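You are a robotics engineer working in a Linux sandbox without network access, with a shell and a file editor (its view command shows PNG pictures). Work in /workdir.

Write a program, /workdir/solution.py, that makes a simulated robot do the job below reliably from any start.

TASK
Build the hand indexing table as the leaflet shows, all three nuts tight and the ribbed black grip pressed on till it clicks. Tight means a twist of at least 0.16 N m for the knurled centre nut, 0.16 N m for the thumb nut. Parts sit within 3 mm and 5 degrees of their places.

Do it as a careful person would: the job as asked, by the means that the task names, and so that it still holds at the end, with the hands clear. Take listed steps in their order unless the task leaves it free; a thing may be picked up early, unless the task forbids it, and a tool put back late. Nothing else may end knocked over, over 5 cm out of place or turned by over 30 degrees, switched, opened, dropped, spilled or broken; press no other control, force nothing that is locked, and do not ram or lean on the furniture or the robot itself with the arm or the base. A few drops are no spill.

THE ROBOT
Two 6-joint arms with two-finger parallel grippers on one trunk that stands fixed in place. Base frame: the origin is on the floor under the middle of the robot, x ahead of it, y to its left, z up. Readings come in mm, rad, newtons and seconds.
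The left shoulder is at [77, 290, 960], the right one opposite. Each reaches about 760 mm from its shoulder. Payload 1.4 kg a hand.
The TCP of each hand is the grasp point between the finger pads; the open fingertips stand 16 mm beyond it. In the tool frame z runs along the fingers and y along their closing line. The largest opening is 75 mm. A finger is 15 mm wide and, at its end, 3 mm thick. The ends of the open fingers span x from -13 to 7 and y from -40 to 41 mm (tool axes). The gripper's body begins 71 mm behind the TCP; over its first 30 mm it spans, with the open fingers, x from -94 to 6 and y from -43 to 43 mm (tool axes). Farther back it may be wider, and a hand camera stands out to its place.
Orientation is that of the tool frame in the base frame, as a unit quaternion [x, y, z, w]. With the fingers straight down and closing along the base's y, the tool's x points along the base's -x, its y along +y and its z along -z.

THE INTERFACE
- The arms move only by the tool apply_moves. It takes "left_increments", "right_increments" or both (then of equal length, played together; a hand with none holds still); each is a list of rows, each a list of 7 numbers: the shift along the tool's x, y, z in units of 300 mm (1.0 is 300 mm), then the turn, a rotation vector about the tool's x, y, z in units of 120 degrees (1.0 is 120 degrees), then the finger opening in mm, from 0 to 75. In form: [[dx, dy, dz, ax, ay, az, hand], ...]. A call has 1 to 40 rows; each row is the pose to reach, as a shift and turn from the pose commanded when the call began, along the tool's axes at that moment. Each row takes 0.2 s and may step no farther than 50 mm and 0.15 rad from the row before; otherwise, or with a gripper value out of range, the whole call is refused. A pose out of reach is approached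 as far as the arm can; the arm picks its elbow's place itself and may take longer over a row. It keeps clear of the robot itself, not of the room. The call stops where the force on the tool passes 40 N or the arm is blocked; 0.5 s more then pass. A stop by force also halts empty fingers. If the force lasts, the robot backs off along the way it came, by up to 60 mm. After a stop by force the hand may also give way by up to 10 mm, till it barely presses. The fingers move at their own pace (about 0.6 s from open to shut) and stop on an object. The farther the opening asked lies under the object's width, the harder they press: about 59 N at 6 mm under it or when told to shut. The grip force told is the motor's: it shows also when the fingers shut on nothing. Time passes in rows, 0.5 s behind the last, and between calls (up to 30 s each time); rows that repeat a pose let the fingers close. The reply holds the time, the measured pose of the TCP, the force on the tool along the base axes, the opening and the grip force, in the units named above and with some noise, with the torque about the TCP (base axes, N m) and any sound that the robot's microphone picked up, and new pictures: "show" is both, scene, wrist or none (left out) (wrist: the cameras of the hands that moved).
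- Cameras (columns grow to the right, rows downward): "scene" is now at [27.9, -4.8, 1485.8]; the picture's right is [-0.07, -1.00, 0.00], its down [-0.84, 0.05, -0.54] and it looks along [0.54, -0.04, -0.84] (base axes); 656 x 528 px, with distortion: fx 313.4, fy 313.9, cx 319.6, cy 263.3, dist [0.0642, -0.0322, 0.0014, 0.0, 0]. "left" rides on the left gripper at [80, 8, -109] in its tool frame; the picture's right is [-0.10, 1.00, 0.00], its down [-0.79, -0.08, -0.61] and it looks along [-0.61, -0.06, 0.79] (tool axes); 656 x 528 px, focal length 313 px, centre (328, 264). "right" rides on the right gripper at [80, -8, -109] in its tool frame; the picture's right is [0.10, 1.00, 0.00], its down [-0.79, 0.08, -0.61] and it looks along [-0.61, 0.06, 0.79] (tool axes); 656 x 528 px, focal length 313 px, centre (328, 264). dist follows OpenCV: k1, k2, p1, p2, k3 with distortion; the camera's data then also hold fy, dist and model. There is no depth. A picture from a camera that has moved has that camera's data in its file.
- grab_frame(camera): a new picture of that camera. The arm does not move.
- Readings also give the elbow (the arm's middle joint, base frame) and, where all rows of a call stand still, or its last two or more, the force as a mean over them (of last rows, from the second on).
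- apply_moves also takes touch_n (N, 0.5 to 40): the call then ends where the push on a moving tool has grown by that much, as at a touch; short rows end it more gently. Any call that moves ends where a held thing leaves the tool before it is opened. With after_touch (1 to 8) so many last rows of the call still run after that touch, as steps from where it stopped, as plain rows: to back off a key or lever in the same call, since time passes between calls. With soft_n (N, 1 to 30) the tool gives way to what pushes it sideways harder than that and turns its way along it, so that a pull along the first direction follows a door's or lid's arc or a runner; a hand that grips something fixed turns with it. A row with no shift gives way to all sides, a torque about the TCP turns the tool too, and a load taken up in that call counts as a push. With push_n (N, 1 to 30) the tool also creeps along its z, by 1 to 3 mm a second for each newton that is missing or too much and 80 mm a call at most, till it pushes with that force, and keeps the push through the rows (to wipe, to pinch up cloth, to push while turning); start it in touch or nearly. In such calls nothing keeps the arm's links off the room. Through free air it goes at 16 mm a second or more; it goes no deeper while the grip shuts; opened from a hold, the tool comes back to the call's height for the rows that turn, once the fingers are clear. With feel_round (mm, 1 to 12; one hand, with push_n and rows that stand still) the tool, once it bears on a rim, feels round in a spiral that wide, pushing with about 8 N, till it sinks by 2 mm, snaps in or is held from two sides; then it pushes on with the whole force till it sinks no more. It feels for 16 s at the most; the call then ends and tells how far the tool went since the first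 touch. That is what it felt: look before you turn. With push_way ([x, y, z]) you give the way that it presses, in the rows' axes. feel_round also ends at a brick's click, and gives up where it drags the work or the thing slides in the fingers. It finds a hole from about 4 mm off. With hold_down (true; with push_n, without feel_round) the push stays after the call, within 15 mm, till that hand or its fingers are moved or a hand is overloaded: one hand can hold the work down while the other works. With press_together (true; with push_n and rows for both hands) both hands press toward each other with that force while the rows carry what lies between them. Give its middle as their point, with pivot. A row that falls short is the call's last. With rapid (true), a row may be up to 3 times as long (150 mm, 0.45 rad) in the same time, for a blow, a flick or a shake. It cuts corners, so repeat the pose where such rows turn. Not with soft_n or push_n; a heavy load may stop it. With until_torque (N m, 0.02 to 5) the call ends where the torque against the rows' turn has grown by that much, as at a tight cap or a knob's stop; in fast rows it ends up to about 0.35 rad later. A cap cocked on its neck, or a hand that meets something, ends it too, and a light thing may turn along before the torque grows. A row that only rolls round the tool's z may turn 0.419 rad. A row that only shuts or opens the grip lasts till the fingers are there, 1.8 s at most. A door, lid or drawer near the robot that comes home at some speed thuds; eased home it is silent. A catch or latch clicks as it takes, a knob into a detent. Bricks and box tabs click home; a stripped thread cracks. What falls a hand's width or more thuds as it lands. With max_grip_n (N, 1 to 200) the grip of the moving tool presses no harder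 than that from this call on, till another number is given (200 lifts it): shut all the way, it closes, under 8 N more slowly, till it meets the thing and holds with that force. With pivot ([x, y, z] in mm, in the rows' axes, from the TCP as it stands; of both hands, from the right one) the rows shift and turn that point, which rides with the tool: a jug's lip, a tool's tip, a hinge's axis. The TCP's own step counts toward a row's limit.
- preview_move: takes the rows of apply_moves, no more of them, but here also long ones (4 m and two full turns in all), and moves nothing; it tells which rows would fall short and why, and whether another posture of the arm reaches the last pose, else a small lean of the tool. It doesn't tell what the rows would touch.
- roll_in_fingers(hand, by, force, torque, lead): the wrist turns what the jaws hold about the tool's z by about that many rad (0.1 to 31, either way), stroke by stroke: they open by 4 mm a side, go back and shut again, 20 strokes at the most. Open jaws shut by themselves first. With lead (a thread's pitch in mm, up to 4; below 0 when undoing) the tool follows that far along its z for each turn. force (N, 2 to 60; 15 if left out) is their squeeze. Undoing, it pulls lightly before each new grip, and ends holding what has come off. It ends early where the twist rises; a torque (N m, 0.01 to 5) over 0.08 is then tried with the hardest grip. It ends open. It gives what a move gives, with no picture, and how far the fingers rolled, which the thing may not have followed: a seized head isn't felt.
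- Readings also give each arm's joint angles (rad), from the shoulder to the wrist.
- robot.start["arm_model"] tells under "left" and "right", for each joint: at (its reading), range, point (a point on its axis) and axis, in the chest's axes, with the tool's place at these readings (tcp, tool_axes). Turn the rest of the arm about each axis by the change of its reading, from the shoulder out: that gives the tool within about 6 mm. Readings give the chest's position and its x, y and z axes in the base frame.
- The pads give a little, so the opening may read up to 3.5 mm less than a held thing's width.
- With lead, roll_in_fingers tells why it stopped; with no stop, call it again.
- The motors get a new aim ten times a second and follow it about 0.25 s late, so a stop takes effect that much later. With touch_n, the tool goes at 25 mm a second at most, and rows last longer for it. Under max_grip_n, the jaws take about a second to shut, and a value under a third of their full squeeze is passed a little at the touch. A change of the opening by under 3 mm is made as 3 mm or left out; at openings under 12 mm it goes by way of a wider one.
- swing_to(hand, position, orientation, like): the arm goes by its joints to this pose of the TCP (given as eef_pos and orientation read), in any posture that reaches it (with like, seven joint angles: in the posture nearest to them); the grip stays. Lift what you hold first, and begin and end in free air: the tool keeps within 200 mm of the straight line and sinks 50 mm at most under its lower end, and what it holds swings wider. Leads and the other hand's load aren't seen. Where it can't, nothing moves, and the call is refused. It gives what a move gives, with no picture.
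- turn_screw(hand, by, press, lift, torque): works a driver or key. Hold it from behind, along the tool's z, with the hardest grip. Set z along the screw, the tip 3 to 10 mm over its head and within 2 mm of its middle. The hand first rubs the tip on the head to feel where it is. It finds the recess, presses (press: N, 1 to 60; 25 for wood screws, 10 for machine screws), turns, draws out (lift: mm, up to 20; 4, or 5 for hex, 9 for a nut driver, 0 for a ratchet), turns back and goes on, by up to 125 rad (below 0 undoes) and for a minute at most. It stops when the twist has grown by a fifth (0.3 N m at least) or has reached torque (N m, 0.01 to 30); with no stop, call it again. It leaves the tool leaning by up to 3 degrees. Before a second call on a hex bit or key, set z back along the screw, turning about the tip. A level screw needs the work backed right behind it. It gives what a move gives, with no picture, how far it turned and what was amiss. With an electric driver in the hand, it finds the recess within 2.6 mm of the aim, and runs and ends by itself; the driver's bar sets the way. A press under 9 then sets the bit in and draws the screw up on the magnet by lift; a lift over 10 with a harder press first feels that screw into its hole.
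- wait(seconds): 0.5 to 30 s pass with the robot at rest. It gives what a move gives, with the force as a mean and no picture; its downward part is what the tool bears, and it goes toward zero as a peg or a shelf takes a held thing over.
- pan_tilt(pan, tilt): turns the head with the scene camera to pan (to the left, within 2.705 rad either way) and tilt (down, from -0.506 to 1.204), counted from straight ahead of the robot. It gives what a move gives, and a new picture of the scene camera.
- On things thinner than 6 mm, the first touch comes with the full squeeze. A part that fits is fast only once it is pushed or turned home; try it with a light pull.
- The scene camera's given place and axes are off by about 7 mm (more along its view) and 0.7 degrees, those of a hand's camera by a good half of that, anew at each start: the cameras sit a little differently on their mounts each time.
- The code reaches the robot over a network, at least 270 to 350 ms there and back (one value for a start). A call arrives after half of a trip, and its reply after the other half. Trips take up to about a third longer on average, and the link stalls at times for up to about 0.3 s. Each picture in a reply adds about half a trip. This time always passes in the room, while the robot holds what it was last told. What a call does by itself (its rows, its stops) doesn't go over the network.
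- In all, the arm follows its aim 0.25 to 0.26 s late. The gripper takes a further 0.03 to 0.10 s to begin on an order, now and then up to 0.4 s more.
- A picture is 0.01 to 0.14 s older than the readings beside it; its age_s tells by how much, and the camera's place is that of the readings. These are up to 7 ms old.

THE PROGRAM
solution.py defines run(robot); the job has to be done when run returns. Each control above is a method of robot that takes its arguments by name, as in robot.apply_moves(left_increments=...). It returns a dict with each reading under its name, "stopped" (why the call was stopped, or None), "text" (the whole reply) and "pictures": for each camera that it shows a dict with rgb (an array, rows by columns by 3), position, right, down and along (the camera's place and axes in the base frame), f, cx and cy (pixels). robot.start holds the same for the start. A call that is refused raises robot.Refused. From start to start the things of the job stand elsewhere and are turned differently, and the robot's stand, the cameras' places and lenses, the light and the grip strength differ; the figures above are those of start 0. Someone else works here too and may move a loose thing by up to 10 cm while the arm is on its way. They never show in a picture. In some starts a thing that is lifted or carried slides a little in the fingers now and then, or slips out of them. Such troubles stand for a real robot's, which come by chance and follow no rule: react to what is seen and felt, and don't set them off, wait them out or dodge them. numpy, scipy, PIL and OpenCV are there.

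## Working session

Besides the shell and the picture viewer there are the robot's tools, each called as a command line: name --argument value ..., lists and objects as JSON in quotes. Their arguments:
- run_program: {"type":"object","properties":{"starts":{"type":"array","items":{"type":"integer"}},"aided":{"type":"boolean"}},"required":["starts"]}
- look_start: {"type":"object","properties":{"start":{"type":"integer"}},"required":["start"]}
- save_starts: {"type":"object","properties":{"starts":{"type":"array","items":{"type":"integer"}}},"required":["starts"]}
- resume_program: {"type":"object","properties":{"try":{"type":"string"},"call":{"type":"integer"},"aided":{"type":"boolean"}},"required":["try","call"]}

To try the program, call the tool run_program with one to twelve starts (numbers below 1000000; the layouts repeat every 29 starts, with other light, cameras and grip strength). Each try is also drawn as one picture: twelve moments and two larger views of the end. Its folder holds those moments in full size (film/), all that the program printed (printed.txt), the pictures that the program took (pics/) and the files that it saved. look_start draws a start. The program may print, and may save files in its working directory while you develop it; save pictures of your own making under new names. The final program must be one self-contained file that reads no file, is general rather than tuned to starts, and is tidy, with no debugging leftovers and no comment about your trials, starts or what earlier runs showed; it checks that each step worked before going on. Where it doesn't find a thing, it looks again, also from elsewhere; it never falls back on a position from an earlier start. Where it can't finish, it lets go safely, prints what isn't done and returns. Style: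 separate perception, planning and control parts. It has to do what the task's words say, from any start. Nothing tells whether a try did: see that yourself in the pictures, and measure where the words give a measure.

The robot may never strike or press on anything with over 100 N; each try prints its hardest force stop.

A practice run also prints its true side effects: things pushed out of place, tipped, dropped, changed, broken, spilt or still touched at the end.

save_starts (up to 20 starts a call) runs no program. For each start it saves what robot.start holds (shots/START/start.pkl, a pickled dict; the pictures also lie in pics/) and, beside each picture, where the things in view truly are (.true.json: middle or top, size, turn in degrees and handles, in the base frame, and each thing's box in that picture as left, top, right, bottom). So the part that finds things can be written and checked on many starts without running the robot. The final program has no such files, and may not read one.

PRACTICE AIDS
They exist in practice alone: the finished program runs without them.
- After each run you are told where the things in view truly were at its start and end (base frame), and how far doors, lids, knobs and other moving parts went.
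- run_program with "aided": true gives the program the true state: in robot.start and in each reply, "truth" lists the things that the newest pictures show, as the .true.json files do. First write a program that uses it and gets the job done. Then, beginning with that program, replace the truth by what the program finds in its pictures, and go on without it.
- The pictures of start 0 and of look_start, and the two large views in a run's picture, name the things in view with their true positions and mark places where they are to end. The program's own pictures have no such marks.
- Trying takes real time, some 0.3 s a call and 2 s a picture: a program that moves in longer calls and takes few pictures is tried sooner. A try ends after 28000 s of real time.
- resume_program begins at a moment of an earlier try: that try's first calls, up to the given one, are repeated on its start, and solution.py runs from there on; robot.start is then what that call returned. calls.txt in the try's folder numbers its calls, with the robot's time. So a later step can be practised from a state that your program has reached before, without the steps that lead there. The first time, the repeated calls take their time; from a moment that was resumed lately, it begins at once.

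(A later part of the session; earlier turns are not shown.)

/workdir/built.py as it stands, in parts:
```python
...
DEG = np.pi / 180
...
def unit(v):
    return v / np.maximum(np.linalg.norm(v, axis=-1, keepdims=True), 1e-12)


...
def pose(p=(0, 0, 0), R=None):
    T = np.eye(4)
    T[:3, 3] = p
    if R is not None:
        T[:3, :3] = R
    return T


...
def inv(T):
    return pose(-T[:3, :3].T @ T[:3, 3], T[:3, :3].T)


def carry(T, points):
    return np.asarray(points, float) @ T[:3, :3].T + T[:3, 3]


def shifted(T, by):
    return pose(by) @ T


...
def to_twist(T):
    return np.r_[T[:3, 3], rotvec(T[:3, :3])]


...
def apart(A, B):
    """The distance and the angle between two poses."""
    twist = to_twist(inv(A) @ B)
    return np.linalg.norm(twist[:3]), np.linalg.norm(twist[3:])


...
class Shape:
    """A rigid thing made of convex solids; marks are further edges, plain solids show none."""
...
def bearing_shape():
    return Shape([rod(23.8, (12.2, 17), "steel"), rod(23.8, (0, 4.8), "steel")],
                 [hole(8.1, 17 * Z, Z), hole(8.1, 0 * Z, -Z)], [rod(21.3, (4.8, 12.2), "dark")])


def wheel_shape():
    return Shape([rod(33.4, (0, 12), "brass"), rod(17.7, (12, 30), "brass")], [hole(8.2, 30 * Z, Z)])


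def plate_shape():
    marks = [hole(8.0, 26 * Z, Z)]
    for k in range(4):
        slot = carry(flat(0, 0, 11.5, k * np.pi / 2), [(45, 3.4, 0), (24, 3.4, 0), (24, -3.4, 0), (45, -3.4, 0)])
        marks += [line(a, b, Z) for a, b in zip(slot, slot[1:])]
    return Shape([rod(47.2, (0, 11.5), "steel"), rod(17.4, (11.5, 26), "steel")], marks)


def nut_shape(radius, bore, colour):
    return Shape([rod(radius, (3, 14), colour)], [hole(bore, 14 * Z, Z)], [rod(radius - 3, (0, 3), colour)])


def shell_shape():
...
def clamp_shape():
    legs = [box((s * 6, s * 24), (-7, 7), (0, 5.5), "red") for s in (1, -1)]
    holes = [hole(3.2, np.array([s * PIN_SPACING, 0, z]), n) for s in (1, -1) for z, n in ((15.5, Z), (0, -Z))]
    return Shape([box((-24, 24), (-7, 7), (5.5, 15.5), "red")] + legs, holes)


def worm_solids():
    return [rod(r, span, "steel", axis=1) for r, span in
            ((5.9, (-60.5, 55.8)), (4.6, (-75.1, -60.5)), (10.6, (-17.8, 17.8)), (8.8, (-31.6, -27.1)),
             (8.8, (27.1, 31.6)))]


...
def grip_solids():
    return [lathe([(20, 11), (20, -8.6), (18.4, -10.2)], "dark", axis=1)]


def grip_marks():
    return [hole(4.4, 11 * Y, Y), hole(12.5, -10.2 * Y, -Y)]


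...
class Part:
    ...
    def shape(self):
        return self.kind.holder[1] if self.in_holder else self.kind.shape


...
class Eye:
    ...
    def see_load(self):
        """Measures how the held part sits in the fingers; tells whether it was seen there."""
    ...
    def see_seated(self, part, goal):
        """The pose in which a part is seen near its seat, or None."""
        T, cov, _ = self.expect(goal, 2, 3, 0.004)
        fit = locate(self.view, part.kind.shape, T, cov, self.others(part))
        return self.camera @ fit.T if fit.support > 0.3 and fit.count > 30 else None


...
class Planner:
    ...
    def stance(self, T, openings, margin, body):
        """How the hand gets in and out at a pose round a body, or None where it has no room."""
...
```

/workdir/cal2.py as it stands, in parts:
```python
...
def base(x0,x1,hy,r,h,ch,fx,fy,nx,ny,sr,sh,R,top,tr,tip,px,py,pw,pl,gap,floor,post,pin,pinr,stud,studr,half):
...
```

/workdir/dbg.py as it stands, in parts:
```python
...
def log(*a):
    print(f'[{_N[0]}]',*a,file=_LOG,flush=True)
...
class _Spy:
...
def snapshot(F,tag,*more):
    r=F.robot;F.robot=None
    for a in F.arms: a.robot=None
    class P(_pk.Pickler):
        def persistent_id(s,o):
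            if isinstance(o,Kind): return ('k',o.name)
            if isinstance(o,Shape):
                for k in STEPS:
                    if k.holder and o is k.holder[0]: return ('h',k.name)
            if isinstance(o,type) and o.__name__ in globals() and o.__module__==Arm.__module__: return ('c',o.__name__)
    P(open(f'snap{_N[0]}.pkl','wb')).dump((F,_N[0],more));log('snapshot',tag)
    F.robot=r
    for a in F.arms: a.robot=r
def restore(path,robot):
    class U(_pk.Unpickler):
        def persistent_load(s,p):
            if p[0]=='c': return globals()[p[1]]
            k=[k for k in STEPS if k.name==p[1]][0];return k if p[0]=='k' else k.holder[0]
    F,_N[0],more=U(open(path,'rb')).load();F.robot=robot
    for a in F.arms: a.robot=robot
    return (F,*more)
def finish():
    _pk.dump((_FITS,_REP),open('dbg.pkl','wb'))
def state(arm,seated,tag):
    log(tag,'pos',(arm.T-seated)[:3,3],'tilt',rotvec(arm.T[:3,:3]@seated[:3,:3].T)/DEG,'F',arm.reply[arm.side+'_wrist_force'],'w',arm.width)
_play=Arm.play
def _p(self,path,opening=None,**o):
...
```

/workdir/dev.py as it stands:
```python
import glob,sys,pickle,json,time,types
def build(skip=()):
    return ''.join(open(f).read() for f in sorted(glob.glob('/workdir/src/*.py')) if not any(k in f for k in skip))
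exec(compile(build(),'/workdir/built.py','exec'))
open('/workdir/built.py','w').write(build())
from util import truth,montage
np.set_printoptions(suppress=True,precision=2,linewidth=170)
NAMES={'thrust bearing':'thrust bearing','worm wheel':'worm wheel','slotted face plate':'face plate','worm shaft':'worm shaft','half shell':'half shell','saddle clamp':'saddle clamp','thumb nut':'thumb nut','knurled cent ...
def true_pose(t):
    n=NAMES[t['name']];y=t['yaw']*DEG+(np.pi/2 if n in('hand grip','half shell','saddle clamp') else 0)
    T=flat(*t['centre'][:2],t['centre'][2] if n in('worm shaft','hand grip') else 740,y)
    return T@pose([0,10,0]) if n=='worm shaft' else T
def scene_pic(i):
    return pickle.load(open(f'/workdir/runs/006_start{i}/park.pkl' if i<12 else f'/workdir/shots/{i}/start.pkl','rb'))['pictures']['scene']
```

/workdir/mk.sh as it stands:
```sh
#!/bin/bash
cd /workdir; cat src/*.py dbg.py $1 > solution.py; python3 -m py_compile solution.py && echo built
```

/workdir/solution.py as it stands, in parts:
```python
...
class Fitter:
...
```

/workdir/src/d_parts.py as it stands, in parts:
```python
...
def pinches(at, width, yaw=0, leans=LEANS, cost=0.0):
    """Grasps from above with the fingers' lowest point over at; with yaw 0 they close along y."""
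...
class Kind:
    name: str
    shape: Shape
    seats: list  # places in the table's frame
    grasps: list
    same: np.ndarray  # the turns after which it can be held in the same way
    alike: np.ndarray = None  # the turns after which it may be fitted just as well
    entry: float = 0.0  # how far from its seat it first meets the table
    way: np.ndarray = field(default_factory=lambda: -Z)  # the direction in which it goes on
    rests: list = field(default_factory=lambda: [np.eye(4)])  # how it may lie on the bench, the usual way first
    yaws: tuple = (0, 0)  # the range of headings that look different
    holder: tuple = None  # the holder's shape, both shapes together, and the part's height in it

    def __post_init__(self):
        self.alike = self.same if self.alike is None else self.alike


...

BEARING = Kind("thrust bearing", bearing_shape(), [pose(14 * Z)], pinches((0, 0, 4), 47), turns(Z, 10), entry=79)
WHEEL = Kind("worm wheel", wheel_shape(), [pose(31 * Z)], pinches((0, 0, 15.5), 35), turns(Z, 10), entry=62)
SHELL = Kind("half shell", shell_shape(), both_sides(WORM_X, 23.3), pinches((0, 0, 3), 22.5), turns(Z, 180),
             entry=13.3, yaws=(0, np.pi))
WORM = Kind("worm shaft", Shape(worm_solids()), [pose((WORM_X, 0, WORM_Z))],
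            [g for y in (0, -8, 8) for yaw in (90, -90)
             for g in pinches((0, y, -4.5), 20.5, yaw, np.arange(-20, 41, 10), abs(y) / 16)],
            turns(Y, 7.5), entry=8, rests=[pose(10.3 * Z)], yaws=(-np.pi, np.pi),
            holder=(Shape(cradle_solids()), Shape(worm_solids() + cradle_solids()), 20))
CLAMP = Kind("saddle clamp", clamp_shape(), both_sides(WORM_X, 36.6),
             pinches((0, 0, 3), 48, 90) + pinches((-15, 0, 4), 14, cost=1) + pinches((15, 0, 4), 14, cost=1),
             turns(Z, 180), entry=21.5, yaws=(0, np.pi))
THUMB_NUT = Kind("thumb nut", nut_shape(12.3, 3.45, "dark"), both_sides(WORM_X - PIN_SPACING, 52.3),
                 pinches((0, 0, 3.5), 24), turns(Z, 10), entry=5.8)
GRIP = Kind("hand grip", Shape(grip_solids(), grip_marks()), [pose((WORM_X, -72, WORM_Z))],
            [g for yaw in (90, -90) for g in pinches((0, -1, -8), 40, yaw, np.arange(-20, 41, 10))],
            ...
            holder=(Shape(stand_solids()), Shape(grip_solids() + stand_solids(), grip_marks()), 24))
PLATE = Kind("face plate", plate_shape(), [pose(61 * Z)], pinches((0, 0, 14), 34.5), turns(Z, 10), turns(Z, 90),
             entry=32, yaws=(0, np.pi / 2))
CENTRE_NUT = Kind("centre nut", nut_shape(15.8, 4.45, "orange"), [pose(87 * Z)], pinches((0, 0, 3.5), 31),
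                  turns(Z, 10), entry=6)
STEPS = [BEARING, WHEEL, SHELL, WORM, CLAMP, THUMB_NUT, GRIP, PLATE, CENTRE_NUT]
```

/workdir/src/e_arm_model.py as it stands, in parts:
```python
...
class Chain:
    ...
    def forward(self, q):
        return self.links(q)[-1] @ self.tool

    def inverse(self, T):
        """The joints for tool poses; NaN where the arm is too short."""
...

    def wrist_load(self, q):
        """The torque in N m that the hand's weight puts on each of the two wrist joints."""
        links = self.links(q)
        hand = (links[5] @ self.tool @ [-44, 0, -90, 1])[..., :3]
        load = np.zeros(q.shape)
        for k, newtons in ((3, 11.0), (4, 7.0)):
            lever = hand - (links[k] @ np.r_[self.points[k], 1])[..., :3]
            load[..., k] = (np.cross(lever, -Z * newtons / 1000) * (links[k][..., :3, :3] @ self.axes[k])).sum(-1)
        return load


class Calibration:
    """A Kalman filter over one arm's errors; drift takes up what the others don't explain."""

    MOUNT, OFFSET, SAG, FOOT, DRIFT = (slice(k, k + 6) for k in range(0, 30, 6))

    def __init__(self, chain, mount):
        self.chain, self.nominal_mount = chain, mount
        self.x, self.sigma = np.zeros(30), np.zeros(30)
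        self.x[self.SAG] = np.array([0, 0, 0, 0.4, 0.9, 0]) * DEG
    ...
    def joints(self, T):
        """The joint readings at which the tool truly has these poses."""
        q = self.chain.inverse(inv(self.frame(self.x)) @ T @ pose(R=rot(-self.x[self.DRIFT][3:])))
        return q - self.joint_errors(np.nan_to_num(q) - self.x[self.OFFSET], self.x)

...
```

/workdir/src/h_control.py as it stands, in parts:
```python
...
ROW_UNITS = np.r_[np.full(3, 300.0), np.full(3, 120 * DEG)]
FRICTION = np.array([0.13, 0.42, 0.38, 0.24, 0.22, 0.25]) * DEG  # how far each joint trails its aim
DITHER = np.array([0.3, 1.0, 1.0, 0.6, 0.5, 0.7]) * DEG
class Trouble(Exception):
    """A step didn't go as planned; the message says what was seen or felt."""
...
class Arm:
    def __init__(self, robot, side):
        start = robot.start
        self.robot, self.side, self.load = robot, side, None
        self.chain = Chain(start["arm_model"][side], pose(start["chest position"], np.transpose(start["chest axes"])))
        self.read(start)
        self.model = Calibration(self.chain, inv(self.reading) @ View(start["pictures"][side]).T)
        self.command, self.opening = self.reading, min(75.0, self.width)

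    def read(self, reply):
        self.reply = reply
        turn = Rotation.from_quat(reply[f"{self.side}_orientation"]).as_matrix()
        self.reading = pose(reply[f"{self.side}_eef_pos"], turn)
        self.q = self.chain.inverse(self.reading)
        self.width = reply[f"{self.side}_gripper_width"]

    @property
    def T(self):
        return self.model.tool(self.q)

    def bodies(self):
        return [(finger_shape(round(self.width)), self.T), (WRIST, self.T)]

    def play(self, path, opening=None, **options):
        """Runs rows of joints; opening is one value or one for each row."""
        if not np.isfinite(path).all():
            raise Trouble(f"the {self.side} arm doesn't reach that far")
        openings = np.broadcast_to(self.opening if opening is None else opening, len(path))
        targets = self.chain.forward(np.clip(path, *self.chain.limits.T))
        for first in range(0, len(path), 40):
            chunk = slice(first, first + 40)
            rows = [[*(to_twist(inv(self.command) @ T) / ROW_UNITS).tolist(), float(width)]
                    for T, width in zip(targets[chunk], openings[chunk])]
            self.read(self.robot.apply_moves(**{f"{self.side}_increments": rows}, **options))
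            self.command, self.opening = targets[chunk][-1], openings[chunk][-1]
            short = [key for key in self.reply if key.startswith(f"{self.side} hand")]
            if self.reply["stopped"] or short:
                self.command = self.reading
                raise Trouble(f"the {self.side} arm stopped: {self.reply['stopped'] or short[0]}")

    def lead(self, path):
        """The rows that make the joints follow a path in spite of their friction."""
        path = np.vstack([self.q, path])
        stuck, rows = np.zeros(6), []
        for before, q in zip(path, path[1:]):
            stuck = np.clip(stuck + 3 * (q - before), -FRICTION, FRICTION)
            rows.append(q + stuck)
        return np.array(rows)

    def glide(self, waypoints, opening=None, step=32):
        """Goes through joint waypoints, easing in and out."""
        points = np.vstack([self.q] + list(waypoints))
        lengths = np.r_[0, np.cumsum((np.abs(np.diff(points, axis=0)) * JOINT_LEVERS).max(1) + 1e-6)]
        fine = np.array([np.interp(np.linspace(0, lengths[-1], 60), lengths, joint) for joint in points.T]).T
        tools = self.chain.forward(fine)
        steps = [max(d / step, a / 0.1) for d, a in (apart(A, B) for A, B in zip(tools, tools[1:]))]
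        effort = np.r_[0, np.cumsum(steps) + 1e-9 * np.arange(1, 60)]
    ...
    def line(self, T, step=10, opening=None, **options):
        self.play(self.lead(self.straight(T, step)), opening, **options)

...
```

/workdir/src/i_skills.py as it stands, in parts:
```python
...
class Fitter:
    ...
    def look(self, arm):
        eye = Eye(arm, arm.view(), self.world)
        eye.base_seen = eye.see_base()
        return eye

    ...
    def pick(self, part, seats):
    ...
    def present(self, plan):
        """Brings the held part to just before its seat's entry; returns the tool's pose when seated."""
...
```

```bash
cd /workdir; python3 - <<'E'
p='src/e_arm_model.py';s=open(p).read()
a=s.index('    def wrist_load');b=s.index('class Calibration')
s=s[:a]+'''    def torques(self, q, point, force, moment=(0, 0, 0)):
        """The joint torques in N m that go with a force at a point of the tool and a moment."""
        links = self.links(q)
        at = (links[5] @ self.tool @ np.r_[point, 1])[..., :3]
        return np.stack([((np.cross(at - (link @ np.r_[pivot, 1])[..., :3], force) / 1000 + moment)
                          * (link[..., :3, :3] @ axis)).sum(-1)
                         for link, pivot, axis in zip(links, self.points, self.axes)], -1)

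    def wrist_load(self, q):
        """The torque that the hand's weight puts on the two wrist joints."""
        return self.torques(q, [-44, 0, -90], -Z) * [0, 0, 0, 11, 7, 0]


'''+s[b:]
open(p,'w').write(s)

p='src/h_control.py';s=open(p).read()
s=s.replace('''FRICTION = np''','''STIFFNESS = np.array([75.0, 80, 80, 10, 10, 10])  # N m for each rad that a joint is off its aim
FRICTION = np''')
s=s.replace('''        self.command, self.opening = self.reading, min(75.0, self.width)
''','''        self.aim, self.opening = self.q, min(75.0, self.width)
''')
s=s.replace('''        self.reading = pose(reply[f"{self.side}_eef_pos"], turn)
        self.q = self.chain.inverse(self.reading)
''','''        self.q = self.chain.inverse(pose(reply[f"{self.side}_eef_pos"], turn))
''')
a=s.index('    def play(');b=s.index('    def lead(')
s=s[:a]+'''    @property
    def point(self):
        """Where forces act, in the tool's frame: at the middle of the load."""
        return carry(self.load.T, np.mean(self.load.part.kind.shape.bounds, axis=0)) if self.load else 0 * Z

    def give(self, q, push=0 * Z):
        """How far beyond q the joints must aim to bear the load and to push with a force."""
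        weight = self.load.part.kind.weight if self.load else 0
        return self.chain.torques(q, self.point, push + weight * Z) / STIFFNESS

    def play(self, path, opening=None, push=0 * Z, **options):
        """Runs rows of joints; opening and push are one value or one for each row."""
        if not np.isfinite(path).all():
            raise Trouble(f"the {self.side} arm doesn't reach that far")
        aims, openings = [self.aim], [self.opening]
        for q, width in zip(np.clip(path + self.give(path, push), *self.chain.limits.T),
                            np.broadcast_to(self.opening if opening is None else opening, len(path))):
            count = 1 + int(max(np.divide(apart(*self.chain.forward(np.array([aims[-1], q]))), (45, 0.135))))
            aims += list(np.linspace(aims[-1], q, count + 1)[1:])
            openings += [width] * count
        for first in range(1, len(aims), 40):
            chunk = slice(first, first + 40)
            start = inv(self.chain.forward(self.aim))
            rows = [[*(to_twist(start @ T) / ROW_UNITS).tolist(), float(width)]
                    for T, width in zip(self.chain.forward(np.array(aims[chunk])), openings[chunk])]
            self.read(self.robot.apply_moves(**{f"{self.side}_increments": rows}, **options))
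            self.aim, self.opening = aims[chunk][-1], openings[chunk][-1]
            short = [key for key in self.reply if key.startswith(f"{self.side} hand")]
            if self.reply["stopped"] or short:
                self.aim = self.q + self.give(self.q)
                raise Trouble(f"the {self.side} arm stopped: {self.reply['stopped'] or short[0]}")

'''+s[b:]
s=s.replace('''        self.command = self.reading

    def fingers(self, opening, **options):
        self.play(self.chain.inverse(self.command)[None], opening, **options)
''','''        self.aim = self.q + self.give(self.q)

    def fingers(self, opening, **options):
        """Moves the fingers while the arm stays where it is and pushes on nothing."""
        self.play(np.array([self.q] * 4), opening, **options)
''')
open(p,'w').write(s)

p='src/d_parts.py';s=open(p).read()
s=s.replace('''    shape: Shape
    seats''','''    shape: Shape
    weight: float  # N
    seats''')
for a,w in (('bearing_shape(), ',1.6),('wheel_shape(), ',3.0),('shell_shape(), ',0.3),('Shape(worm_solids()), ',1.5),('clamp_shape(), ',0.2),('nut_shape(12.3, 3.45, "dark"), ',0.2),('Shape(grip_solids(), grip_marks()), ',0.3),('plate_shape(), ',2.5),('nut_shape(15.8, 4.45, "orange"), ',0.3)):
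    assert a in s;s=s.replace(a,a+f'{w}, ')
s=s.replace('''            [g for y in (0, -8, 8) for yaw in (90, -90)
             for g in pinches((0, y, -4.5), 20.5, yaw, np.arange(-20, 41, 10), abs(y) / 16)],''','''            [g for yaw in (90, -90) for g in pinches((0, -68, -7), 9.5, yaw, np.arange(-20, 41, 10))],''')
open(p,'w').write(s)

p='src/i_skills.py';s=open(p).read()
s+='''
    def feed(self, arm, seated, way, depth=0.0):
        """Feeds the held part along its way to a depth before its seat; tells how far it stays short."""
        def to_go():
            return (seated - arm.T)[:3, 3] @ way - depth

        u = unit(np.cross(way, X))
        for radius in (0, 1.5, 3, 4.5, 6):
            if radius:
                turn = np.arange(24) * np.pi / 4
                swing = np.minimum(1, np.minimum(np.arange(24) + 1, 23 - np.arange(24)) / 5) * radius
                offsets = swing[:, None] * (np.outer(np.cos(turn), u) + np.outer(np.sin(turn), np.cross(way, u)))
                tools = np.array([shifted(seated, offset - way * (to_go() + depth)) for offset in offsets])
                arm.play(arm.lead(arm.model.joints(tools)), push=2.5 * way)
                state(arm, seated, f"circled {radius}")
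            while to_go() > 1:
                target = max(to_go() - 12, -2)
                arm.line(shifted(seated, -way * (target + depth)), 2.5)
                state(arm, seated, f"fed to {target:.1f}")
                if to_go() > target + 3:
                    break
            if to_go() < 1:
                break
        return to_go()

    def release(self, arm, stance, place):
        """Lets the part down at a place, opens and backs out."""
        part = arm.load.part
        arm.load, part.T = None, place
        arm.play(np.array([arm.q] * 2))
        arm.fingers(stance.opening)
        arm.line(shifted(arm.T, 25 * stance.back), 5)
        arm.line(shifted(arm.T, 45 * stance.back), 12)
'''
open(p,'w').write(s)

s=open('dbg.py').read()
a=s.index('_play=Arm.play')
s=s[:a]+'''_settle=Arm.settle
def _s(self,T,opening=None):
    _settle(self,T,opening);q=self.model.joints(T)
    a=self.chain.torques(self.q,self.point,-Z)/STIFFNESS/FRICTION
    log('  settle',self.side[0],'err',(self.T-T)[:3,3].round(1),'extra weight %.2f'%(a@((self.q-q)/FRICTION)/(a@a)),'w',self.width)
Arm.settle=_s
'''
s=s.replace("    for a in F.arms: a.robot=robot\n    return","    for a in F.arms:\n        a.robot=robot\n        if not hasattr(a,'aim'): a.aim=a.chain.inverse(a.command)\n    return")
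open('dbg.py','w').write(s)
E
cat > x3.py <<'E'
def run(robot):
    robot=_Spy(robot)
    try:
        F,=restore('/workdir/runs/008_start17/snap25.pkl',robot);W=F.world
        seats={k:list(k.seats) for k in STEPS}
        for part in W.parts[:7]:
            kind=part.kind
            plan=F.pick(part,seats[kind]);arm=plan.arm
            log('==',kind.name,arm.side,'lean',np.arccos(-plan.place.T[2,2])/DEG,'w',arm.width)
            seats[kind]=[s for s in seats[kind] if apart(W.base@s,plan.goal)[0]>5]
            seated=F.present(plan);state(arm,seated,'presented')
            left=F.feed(arm,seated,kind.way)
            arm.play(np.array([arm.model.joints(seated)]*4),push=(kind.weight+2)*kind.way);state(arm,seated,'pressed')
            F.look(arm).see_load();log('held at',(inv(W.base)@arm.T@arm.load.T)[:3,3])
            F.release(arm,plan.place,plan.goal)
            T=F.look(arm).see_seated(part,plan.goal);log('seen',None if T is None else to_twist(inv(plan.goal)@T)*[1,1,1,57,57,57])
            part.fitted=True;snapshot(F,kind.name)
    except Exception:
        import traceback;print(traceback.format_exc()[-700:])
    finish()
E
./mk.sh x3.py
```

```text
built
```

resume_program --try "008_start17" --call 25

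```text
start 17: the program ran to its end; ended at 102 s after 10 calls; force stops 0; side effects: none; picture: runs/013_start17/film.png
truly, at the start (base frame, mm): thrust bearing middle [449.0, 108.0, 748.0], turned 26.0 degrees; worm wheel middle [307.0, 206.0, 755.0], turned -14.0 degrees; slotted face plate middle [436.0, 309.0, 753.0], turned -122.0 degrees; worm shaft middle [505.0, -152.0, 760.0], turned -15.0 degrees; half shell middle [428.0, -123.0, 748.0], turned -119.0 degrees; saddle clamp middle [306.0, -306.0, 748.0], turned 19.0 degrees; half shell middle [225.0, 30.0, 748.0], turned -153.0 degrees; saddle clamp middle [439.0, -290.0, 748.0], turned -49.0 degrees; thumb nut middle [299.0, 23.0, 747.0], turned -62.0 degrees; thumb nut middle [240.0, -60.0, 747.0], turned -111.0 degrees; knurled centre nut middle [365.0, 98.0, 747.0], turned 123.0 degrees; ribbed hand grip middle [541.0, -263.0, 764.0], turned -93.0 degrees; worm holder middle [508.0, -143.0, 751.0], turned -108.0 degrees; knob holder middle [540.0, -264.0, 744.0], turned -93.0 degrees; sample gear middle [355.0, -438.0, 749.0], turned -90.0 degrees; hand table leaflet middle [667.0, 112.0, 873.0], turned -92.0 degrees
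truly, at the end (base frame, mm): thrust bearing middle [531.0, 18.0, 764.0], turned -179.0 degrees; worm wheel middle [307.0, 206.0, 755.0], turned -14.0 degrees; slotted face plate middle [436.0, 309.0, 753.0], turned -122.0 degrees; worm shaft middle [505.0, -152.0, 760.0], turned -15.0 degrees; half shell middle [428.0, -123.0, 748.0], turned -119.0 degrees; saddle clamp middle [306.0, -306.0, 748.0], turned 19.0 degrees; half shell middle [225.0, 30.0, 748.0], turned -153.0 degrees; saddle clamp middle [439.0, -290.0, 748.0], turned -49.0 degrees; thumb nut middle [299.0, 23.0, 747.0], turned -62.0 degrees; thumb nut middle [240.0, -60.0, 747.0], turned -111.0 degrees; knurled centre nut middle [365.0, 98.0, 747.0], turned 123.0 degrees; ribbed hand grip middle [541.0, -263.0, 764.0], turned -93.0 degrees; hand table leaflet middle [668.0, 112.0, 873.0], turned -92.0 degrees; worm holder middle [508.0, -143.0, 751.0], turned -108.0 degrees; sample gear middle [355.0, -438.0, 749.0], turned -90.0 degrees; brown sample mailer left inner wall middle [350.0, -537.0, 741.0], turned to 0.0 degrees (shut 90.0, open 0.0)
truly, parts that move: brown sample mailer left inner wall turns from 90 (shut) to 0 (open) degrees: 0 at the start, 0 to 0 on the way, 0 at the end; brown sample mailer left wall top turns from 90 (shut) to 0 (open) degrees: 0 at the start, 0 to 0 on the way, 0 at the end; brown sample mailer left front ear turns from 90 (shut) to 0 (open) degrees: -0 at the start, -0 to -0 on the way, -0 at the end; brown sample mailer left outer wall turns from 90 (shut) to 0 (open) degrees: -0 at the start, -0 to -0 on the way, -0 at the end; brown sample mailer left back ear turns from 90 (shut) to 0 (open) degrees: 0 at the start, 0 to 0 on the way, 0 at the end
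ck))
    ~~~~~~~~~~~^^^^^^^^^^^^^^^^^^^^^^^^^^^^^^^^^^^^^^^^^^^^^^^^^^^^^^^^^^
  File "solution.py", line 1243, in travel
    arm.glide(route, opening)
    ~~~~~~~~~^^^^^^^^^^^^^^^^
  File "solution.py", line 1188, in glide
    self.play(self.lead(np.array([np.interp(marks, effort, joint) for joint in fine.T]).T), opening)
    ~~~~~~~~~^^^^^^^^^^^^^^^^^^^^^^^^^^^^^^^^^^^^^^^^^^^^^^^^^^^^^^^^^^^^^^^^^^^^^^^^^^^^^^^^^^^^^^^
  File "solution.py", line 1166, in play
    raise Trouble(f"the {self.side} arm stopped: {self.reply['stopped'] or short[0]}")
<run_path>.Trouble: the left arm stopped: stopped in row 37 (left hand): the held thing left the tool; the commanded pose is now the measured one
```

```bash
cd /workdir; grep -v see_base runs/013_start17/log.txt | sed 's/cam moved.*//' | cut -c1-150
```

```text
[27] see_part left thrust bearing ok sup [0.78 0.78] n 168 d [ 0.26  6.01 -0.47  0.   -0.03  1.16] 
[28]   settle l err [ 0.1  0.1 -0.5] extra weight -0.02 w 67.0
[29] see_part left thrust bearing ok sup [0.82 0.81] n 168 d [-0.31 -0.03 -0.88 -0.01 -0.01 -0.82] 
[34] == thrust bearing left lean 20.00000000000001 w 46.4
[35] apply_moves {'stopped': 'stopped in row 37 (left hand): the held thing left the tool; the commanded pose is now the measured one', 'stopped in ro
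```

```bash
cd /workdir; export OMP_NUM_THREADS=1 OPENBLAS_NUM_THREADS=1; (timeout 550 python3 t6.py 0 1 2 3 4 5 6 7 8 9 10 11 12 13 14 > a.txt &  timeout 550 python3 t6.py 15 16 17 18 19 20 21 22 23 24 25 26 27 28 > b.txt; wait); cat a.txt b.txt
```

```text
0 [551.  26.] n12 |aring l25/25 |wheel l25/25 |shell NONE[614. 158.] |shell r15/15 |shaft r23/68 |clamp r40/40 |clamp r15/15 |b nut l5/5 |b nut r10/10 | grip r8/30 |plate l25/25 |e nut l20/20 6s
1 [451. -24.] n12 |aring l20/20 |wheel r5/5 |shell l5/5 |shell r5/5 |shaft r12/25 |clamp l10/10 |clamp r20/20 |b nut r10/10 |b nut r0/0 | grip r8/30 |plate l10/10 |e nut r5/5 7s
2 [451. 126.] n12 |aring l20/20 |wheel l5/5 |shell l45/45 |shell r10/10 |shaft l23/15 |clamp l0/0 |clamp r15/15 |b nut l5/5 |b nut l5/5 | grip r15/30 |plate l5/5 |e nut l5/5 6s/workdir/t6.py:23: RuntimeWarning: invalid value encountered in arccos
  lean=lambda T:int(round(np.arccos(-T[2,2])/DEG))
Traceback (most recent call last):
  File "/workdir/t6.py", line 24, in <module>
    out+=f' |{kind.name[-5:]} '+(f'{best.arm.side[0]}{lean(best.pick.T)}/{lean(best.place.T)}' if best else f'NONE{it[1][:2,3].round()}')
                                                                          ~~~~^^^^^^^^^^^^^^
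  File "/workdir/t6.py", line 23, in <lambda>
    lean=lambda T:int(round(np.arccos(-T[2,2])/DEG))
                      ~~~~~^^^^^^^^^^^^^^^^^^^^^^^^
ValueError: cannot convert float NaN to integer
/workdir/t6.py:23: RuntimeWarning: invalid value encountered in arccos
  lean=lambda T:int(round(np.arccos(-T[2,2])/DEG))
Traceback (most recent call last):
  File "/workdir/t6.py", line 24, in <module>
    out+=f' |{kind.name[-5:]} '+(f'{best.arm.side[0]}{lean(best.pick.T)}/{lean(best.place.T)}' if best else f'NONE{it[1][:2,3].round()}')
                                                      ~~~~^^^^^^^^^^^^^
  File "/workdir/t6.py", line 23, in <lambda>
    lean=lambda T:int(round(np.arccos(-T[2,2])/DEG))
                      ~~~~~^^^^^^^^^^^^^^^^^^^^^^^^
ValueError: cannot convert float NaN to integer
```

```bash
cd /workdir; export OMP_NUM_THREADS=1 OPENBLAS_NUM_THREADS=1; sed -i 's/np.arccos(-T\[2,2\])/np.arccos(min(1,-T[2,2]))/' t6.py; sed -i 's/np.arccos(-plan.place.T\[2,2\])/np.arccos(min(1,-plan.place.T[2,2]))/' x3.py; (timeout 550 python3 t6.py 3 4 5 6 7 8 9 10 11 12 13 14 15 > a.txt &  timeout 550 python3 t6.py 16 17 18 19 20 21 22 23 24 25 26 27 28 > b.txt; wait); cat a.txt b.txt | sed 's/|[a-z ]\{5\} /|/g'
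```

```text
3 [451. 126.] n12 |l20/20 |l0/0 |l20/20 |r10/10 |l38/15 |l0/0 |l0/0 |l0/0 |r10/10 |r0/30 |l5/5 |l0/0 6s
4 [551. 126.] n12 |NONE[640. 121.] |l5/5 |l20/20 |NONE[ 657. -269.] |r39/61 |l10/10 |l5/5 |r35/35 |r25/25 |r15/30 |l15/15 |l15/15 5s
5 [451. 176.] n12 |l20/20 |l5/5 |NONE[563. 151.] |l5/5 |l45/15 |l15/15 |l0/0 |l0/0 |l5/5 |l15/15 |l5/5 |l0/0 6s
6 [551.  76.] n12 |l25/25 |l20/20 |NONE[632.  84.] |NONE[678. -38.] |r53/68 |l0/0 |l15/15 |l5/5 |r15/15 |r15/30 |l20/20 |l20/20 5s
7 [451.  76.] n12 |l20/20 |l5/5 |NONE[ 669. -212.] |r5/5 |l30/15 |l5/5 |r5/5 |l0/0 |r5/5 |r8/30 |l5/5 |l5/5 6s
8 [501. -24.] n12 |r25/25 |l20/20 |l25/25 |r5/5 |r15/15 |l15/15 |r15/15 |l5/5 |r0/0 |r15/30 |l20/20 |NONE[585. -60.] 5s
9 [501.  76.] n12 |l25/25 |l10/10 |l5/5 |r10/10 |r42/30 |l0/0 |r15/15 |l0/0 |r10/10 |r8/30 |l10/10 |NONE[581.  27.] 6s
10 [551.  26.] n12 |l25/25 |l30/30 |r25/25 |r15/15 |r18/61 |l20/20 |r15/15 |r20/20 |r10/10 |r15/30 |l25/25 |l20/20 5s
11 [551. 126.] n12 |l25/25 |l15/15 |l5/5 |r30/30 |l45/23 |l35/35 |l30/30 |l5/5 |r25/25 |r15/30 |l15/15 |l15/15 5s
12 [539. 186.] n12 |l20/20 |l10/10 |l5/5 |l35/35 |r60/75 |l20/20 |NONE[ 761. -100.] |l20/20 |l10/10 |l15/15 |l10/10 |l10/10 5s
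13 [451. 126.] n12 |l20/20 |l5/5 |l20/20 |NONE[ 227. -171.] |l42/25 |l0/0 |r15/15 |l5/5 |l0/0 |r0/30 |l5/5 |l20/20 6s
14 [501.  26.] n12 |l20/20 |l15/15 |r15/15 |r5/5 |l46/25 |r20/20 |l10/10 |r15/15 |r5/5 |r0/30 |l5/5 |l15/15 5s
15 [451.  76.] n12 |l25/25 |l5/5 |r25/25 |l15/15 |l30/25 |r20/20 |l0/0 |l0/0 |r20/20 |r0/30 |l5/5 |l5/5 5s
16 [501.  76.] n12 |l25/25 |l10/10 |l5/5 |l5/5 |r12/68 |r25/25 |r15/15 |l5/5 |l5/5 |r8/30 |l10/10 |l10/10 6s
17 [451.  26.] n12 |l20/20 |l5/5 |r40/40 |r5/5 |l60/15 |r10/10 |r5/5 |l0/0 |r0/0 |r15/30 |l5/5 |l10/10 7s
18 [501.  26.] n12 |l20/20 |l5/5 |l15/15 |NONE[ 601. -112.] |l53/25 |r30/30 |l10/10 |r15/15 |r5/5 |r8/30 |l15/15 |l15/15 6s
19 [451.  26.] n12 |l20/20 |l5/5 |l10/10 |r5/5 |l61/18 |r10/10 |r15/15 |l0/0 |r0/0 |r8/30 |l5/5 |l5/5 7s
20 [501.  76.] n12 |l20/20 |l10/10 |r30/30 |r10/10 |l39/25 |l0/0 |l10/10 |r20/20 |r10/10 |r15/30 |l10/10 |l10/10 6s
21 [501. 126.] n12 |l25/25 |l5/5 |l5/5 |l5/5 |l45/15 |r40/40 |r20/20 |l5/5 |r15/15 |r15/30 |l5/5 |l35/35 6s
22 [551. 126.] n12 |l25/25 |l15/15 |NONE[459. 141.] |l15/15 |r42/30 |l0/0 |l5/5 |l15/15 |r25/25 |r15/30 |l15/15 |l15/15 5s
23 [551.  26.] n12 |l25/25 |l15/15 |l25/25 |r10/10 |l45/30 |l10/10 |r15/15 |l5/5 |r10/10 |r15/30 |l25/25 |l20/20 5s
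24 [501. 126.] n12 |l25/25 |l5/5 |NONE[607. 149.] |r20/20 |l52/15 |l40/40 |r20/20 |l0/0 |l10/10 |r8/30 |l5/5 |l5/5 6s
25 [551. 126.] n12 |l25/25 |l15/15 |l5/5 |l5/5 |l45/23 |l0/0 |l15/15 |l5/5 |r25/25 |r15/30 |l15/15 |l30/30 5s
26 [451. 176.] n12 |l20/20 |l0/0 |l5/5 |r20/20 |l23/15 |l5/5 |NONE[ 233. -172.] |NONE[419. 100.] |l5/5 |r7/30 |l0/0 |l0/0 8s
27 [501.  26.] n12 |l25/25 |l5/5 |NONE[406.  34.] |r5/5 |r46/68 |l15/15 |r15/15 |l5/5 |r15/15 |r15/30 |l15/15 |l15/15 5s
28 [451. -24.] n12 |l20/20 |l10/10 |l5/5 |l15/15 |r30/25 |r25/25 |r15/15 |r5/5 |r0/0 |r15/30 |l10/10 |r5/5 6s
```

```bash
cd /workdir; sed -i "s|F,=restore('/workdir/runs/008_start17/snap25.pkl',robot);W=F.world|F=Fitter(robot);F.get_ready();W=F.world;snapshot(F,'ready')|; s/format_exc()\[-700:\]/format_exc()[-200:]/" x3.py; ./mk.sh x3.py
```

```text
built
```

run_program --starts '[1,3,14,28]'

```text
start 1: the program ran to its end; ended at 0 s after 0 calls; force stops 0; side effects: none; picture: runs/014_start1/film.png
truly, at the start (base frame, mm): thrust bearing middle [374.0, 125.0, 748.0], turned -33.0 degrees; worm wheel middle [278.0, -12.0, 755.0], turned -58.0 degrees; slotted face plate middle [362.0, 237.0, 753.0], turned -163.0 degrees; worm shaft middle [428.0, -205.0, 760.0], turned -2.0 degrees; half shell middle [348.0, -231.0, 748.0], turned 173.0 degrees; saddle clamp middle [536.0, 77.0, 748.0], turned 54.0 degrees; half shell middle [532.0, 135.0, 748.0], turned 7.0 degrees; saddle clamp middle [631.0, -267.0, 748.0], turned -96.0 degrees; thumb nut middle [312.0, -367.0, 747.0], turned 25.0 degrees; thumb nut middle [525.0, -50.0, 747.0], turned 118.0 degrees; knurled centre nut middle [296.0, -191.0, 747.0], turned 86.0 degrees; ribbed hand grip middle [416.0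, -331.0, 764.0], turned -110.0 degrees; worm holder middle [429.0, -195.0, 751.0], turned -95.0 degrees; knob holder middle [415.0, -332.0, 744.0], turned -110.0 degrees; sample gear middle [355.0, -488.0, 749.0], turned -90.0 degrees; hand table leaflet middle [727.0, 47.0, 873.0], turned -95.0 degrees
truly, at the end (base frame, mm): thrust bearing middle [374.0, 125.0, 748.0], turned -33.0 degrees; worm wheel middle [278.0, -12.0, 755.0], turned -58.0 degrees; slotted face plate middle [362.0, 237.0, 753.0], turned -163.0 degrees; worm shaft middle [428.0, -205.0, 760.0], turned -2.0 degrees; half shell middle [348.0, -231.0, 748.0], turned 173.0 degrees; saddle clamp middle [536.0, 77.0, 748.0], turned 54.0 degrees; half shell middle [532.0, 135.0, 748.0], turned 7.0 degrees; saddle clamp middle [631.0, -267.0, 748.0], turned -96.0 degrees; thumb nut middle [312.0, -367.0, 747.0], turned 25.0 degrees; thumb nut middle [525.0, -50.0, 747.0], turned 118.0 degrees; knurled centre nut middle [296.0, -191.0, 747.0], turned 86.0 degrees; ribbed hand grip middle [416.0, -331.0, 764.0], turned -110.0 degrees; worm holder middle [429.0, -195.0, 751.0], turned -95.0 degrees; knob holder middle [415.0, -332.0, 744.0], turned -110.0 degrees; sample gear middle [355.0, -488.0, 749.0], turned -90.0 degrees; hand table leaflet middle [727.0, 47.0, 873.0], turned -95.0 degrees
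.model = Calibration(self.chain, inv(self.reading) @ View(start["pictures"][side]).T)
                                             ^^^^^^^^^^^^
AttributeError: 'Arm' object has no attribute 'reading'

start 3: the program ran to its end; ended at 0 s after 0 calls; force stops 0; side effects: none; picture: runs/014_start3/film.png
truly, at the start (base frame, mm): thrust bearing middle [381.0, 408.0, 748.0], turned 166.0 degrees; worm wheel middle [290.0, 348.0, 755.0], turned 17.0 degrees; slotted face plate middle [515.0, 369.0, 753.0], turned -77.0 degrees; worm shaft middle [577.0, 8.0, 760.0], turned 0.0 degrees; half shell middle [251.0, -103.0, 748.0], turned 118.0 degrees; saddle clamp middle [351.0, 245.0, 748.0], turned 74.0 degrees; half shell middle [378.0, -204.0, 748.0], turned 101.0 degrees; saddle clamp middle [285.0, 135.0, 748.0], turned -34.0 degrees; thumb nut middle [546.0, -95.0, 747.0], turned 89.0 degrees; thumb nut middle [256.0, 56.0, 747.0], turned 81.0 degrees; knurled centre nut middle [439.0, 40.0, 747.0], turned 153.0 degrees; ribbed hand grip middle [469.0, -88.0, 764.0], turned -53.0 degrees; knob holder middle [470.0, -88.0, 744.0], turned -53.0 degrees; sample gear middle [355.0, -338.0, 749.0], turned -90.0 degrees; worm holder middle [577.0, 18.0, 751.0], turned -93.0 degrees
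truly, at the end (base frame, mm): thrust bearing middle [381.0, 408.0, 748.0], turned 166.0 degrees; worm wheel middle [290.0, 348.0, 755.0], turned 17.0 degrees; slotted face plate middle [515.0, 369.0, 753.0], turned -77.0 degrees; worm shaft middle [577.0, 8.0, 760.0], turned 0.0 degrees; half shell middle [251.0, -103.0, 748.0], turned 118.0 degrees; saddle clamp middle [351.0, 245.0, 748.0], turned 74.0 degrees; half shell middle [378.0, -204.0, 748.0], turned 101.0 degrees; saddle clamp middle [285.0, 135.0, 748.0], turned -34.0 degrees; thumb nut middle [546.0, -95.0, 747.0], turned 89.0 degrees; thumb nut middle [256.0, 56.0, 747.0], turned 81.0 degrees; knurled centre nut middle [439.0, 40.0, 747.0], turned 153.0 degrees; ribbed hand grip middle [469.0, -88.0, 764.0], turned -53.0 degrees; knob holder middle [470.0, -88.0, 744.0], turned -53.0 degrees; sample gear middle [355.0, -338.0, 749.0], turned -90.0 degrees; worm holder middle [577.0, 18.0, 751.0], turned -93.0 degrees
.model = Calibration(self.chain, inv(self.reading) @ View(start["pictures"][side]).T)
                                             ^^^^^^^^^^^^
AttributeError: 'Arm' object has no attribute 'reading'

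start 14: the program ran to its end; ended at 0 s after 0 calls; force stops 0; side effects: none; picture: runs/014_start14/film.png
truly, at the start (base frame, mm): thrust bearing middle [283.0, 230.0, 748.0], turned -64.0 degrees; worm wheel middle [316.0, -5.0, 755.0], turned -97.0 degrees; slotted face plate middle [448.0, 263.0, 753.0], turned -167.0 degrees; worm shaft middle [489.0, -110.0, 760.0], turned 2.0 degrees; half shell middle [410.0, -315.0, 748.0], turned -70.0 degrees; saddle clamp middle [381.0, -164.0, 748.0], turned -11.0 degrees; half shell middle [398.0, -246.0, 748.0], turned -37.0 degrees; saddle clamp middle [297.0, -186.0, 748.0], turned 26.0 degrees; thumb nut middle [560.0, -86.0, 747.0], turned -156.0 degrees; thumb nut middle [511.0, -290.0, 747.0], turned -1.0 degrees; knurled centre nut middle [451.0, 130.0, 747.0], turned 54.0 degrees; ribbed hand grip middle [582.0, -301.0, 764.0], turned -76.0 degrees; worm holder middle [489.0, -100.0, 751.0], turned -91.0 degrees; sample gear middle [405.0, -438.0, 749.0], turned -90.0 degrees; knob holder middle [582.0, -301.0, 744.0], turned -76.0 degrees; brown sample mailer left inner wall middle [400.0, -537.0, 741.0], turned to 0.0 degrees (shut 90.0, open 0.0)
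truly, at the end (base frame, mm): thrust bearing middle [283.0, 230.0, 748.0], turned -64.0 degrees; worm wheel middle [316.0, -5.0, 755.0], turned -97.0 degrees; slotted face plate middle [448.0, 263.0, 753.0], turned -167.0 degrees; worm shaft middle [489.0, -110.0, 760.0], turned 2.0 degrees; half shell middle [410.0, -315.0, 748.0], turned -70.0 degrees; saddle clamp middle [381.0, -164.0, 748.0], turned -11.0 degrees; half shell middle [398.0, -246.0, 748.0], turned -37.0 degrees; saddle clamp middle [297.0, -186.0, 748.0], turned 26.0 degrees; thumb nut middle [560.0, -86.0, 747.0], turned -156.0 degrees; thumb nut middle [511.0, -290.0, 747.0], turned -1.0 degrees; knurled centre nut middle [451.0, 130.0, 747.0], turned 54.0 degrees; ribbed hand grip middle [582.0, -301.0, 764.0], turned -76.0 degrees; worm holder middle [489.0, -100.0, 751.0], turned -91.0 degrees; sample gear middle [405.0, -438.0, 749.0], turned -90.0 degrees; knob holder middle [582.0, -301.0, 744.0], turned -76.0 degrees; brown sample mailer left inner wall middle [400.0, -537.0, 741.0], turned to 0.0 degrees (shut 90.0, open 0.0)
truly, parts that move: brown sample mailer left inner wall turns from 90 (shut) to 0 (open) degrees: 0 at the start, 0 to 0 on the way, 0 at the end
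.model = Calibration(self.chain, inv(self.reading) @ View(start["pictures"][side]).T)
                                             ^^^^^^^^^^^^
AttributeError: 'Arm' object has no attribute 'reading'

start 28: the program ran to its end; ended at 0 s after 0 calls; force stops 0; side effects: none; picture: runs/014_start28/film.png
truly, at the start (base frame, mm): thrust bearing middle [280.0, 88.0, 748.0], turned 145.0 degrees; worm wheel middle [313.0, 218.0, 755.0], turned -147.0 degrees; slotted face plate middle [487.0, 221.0, 753.0], turned -76.0 degrees; worm shaft middle [594.0, -226.0, 760.0], turned -32.0 degrees; half shell middle [372.0, 81.0, 748.0], turned 26.0 degrees; saddle clamp middle [336.0, -350.0, 748.0], turned -11.0 degrees; half shell middle [246.0, -177.0, 748.0], turned -25.0 degrees; saddle clamp middle [385.0, -130.0, 748.0], turned -178.0 degrees; thumb nut middle [454.0, -209.0, 747.0], turned -68.0 degrees; thumb nut middle [371.0, -217.0, 747.0], turned 66.0 degrees; knurled centre nut middle [244.0, -42.0, 747.0], turned -175.0 degrees; ribbed hand grip middle [562.0, -349.0, 764.0], turned -123.0 degrees; sample gear middle [355.0, -488.0, 749.0], turned -90.0 degrees; knob holder middle [562.0, -350.0, 744.0], turned -123.0 degrees; worm holder middle [600.0, -218.0, 751.0], turned -125.0 degrees; brown sample mailer left inner wall middle [350.0, -587.0, 741.0], turned to 0.0 degrees (shut 90.0, open 0.0)
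truly, at the end (base frame, mm): thrust bearing middle [280.0, 88.0, 748.0], turned 145.0 degrees; worm wheel middle [313.0, 218.0, 755.0], turned -147.0 degrees; slotted face plate middle [487.0, 221.0, 753.0], turned -76.0 degrees; worm shaft middle [594.0, -226.0, 760.0], turned -32.0 degrees; half shell middle [372.0, 81.0, 748.0], turned 26.0 degrees; saddle clamp middle [336.0, -350.0, 748.0], turned -11.0 degrees; half shell middle [246.0, -177.0, 748.0], turned -25.0 degrees; saddle clamp middle [385.0, -130.0, 748.0], turned -178.0 degrees; thumb nut middle [454.0, -209.0, 747.0], turned -68.0 degrees; thumb nut middle [371.0, -217.0, 747.0], turned 66.0 degrees; knurled centre nut middle [244.0, -42.0, 747.0], turned -175.0 degrees; ribbed hand grip middle [562.0, -349.0, 764.0], turned -123.0 degrees; sample gear middle [355.0, -488.0, 749.0], turned -90.0 degrees; knob holder middle [562.0, -350.0, 744.0], turned -123.0 degrees; worm holder middle [600.0, -218.0, 751.0], turned -125.0 degrees; brown sample mailer left inner wall middle [350.0, -587.0, 741.0], turned to 0.0 degrees (shut 90.0, open 0.0)
truly, parts that move: brown sample mailer left inner wall turns from 90 (shut) to 0 (open) degrees: 0 at the start, 0 to 0 on the way, 0 at the end
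.model = Calibration(self.chain, inv(self.reading) @ View(start["pictures"][side]).T)
                                             ^^^^^^^^^^^^
AttributeError: 'Arm' object has no attribute 'reading'
```

```bash
cd /workdir; for s in 1 3 14 28; do echo "#### $s"; grep -E "==|circled|pressed|held at|seen|stopped|NO" runs/014_start$s/log.txt | sed 's/cam moved.*//; s/ F \[.*//' | cut -c1-130; done
```

```text
#### 1
#### 3
#### 14
#### 28
```

```bash
cd /workdir; sed -i 's/inv(self.reading) @ View/inv(self.chain.forward(self.q)) @ View/' src/h_control.py; grep -n "\.reading\|\.command" src/*.py; ./mk.sh x3.py; python3 -m pyflakes solution.py 2>&1 | head -5; python3 - <<'E'
from dev import *
r=types.SimpleNamespace(start=pickle.load(open('shots/1/start.pkl','rb')));F=Fitter(r);print(F.arms[0].model.nominal_mount)
E
```

```text
built
python3.13: No module named pyflakes
[[  -0.1    -0.79   -0.61   80.51]
 [   1.     -0.08   -0.06    7.7 ]
 [  -0.     -0.61    0.79 -109.73]
 [   0.      0.      0.      1.  ]]
```

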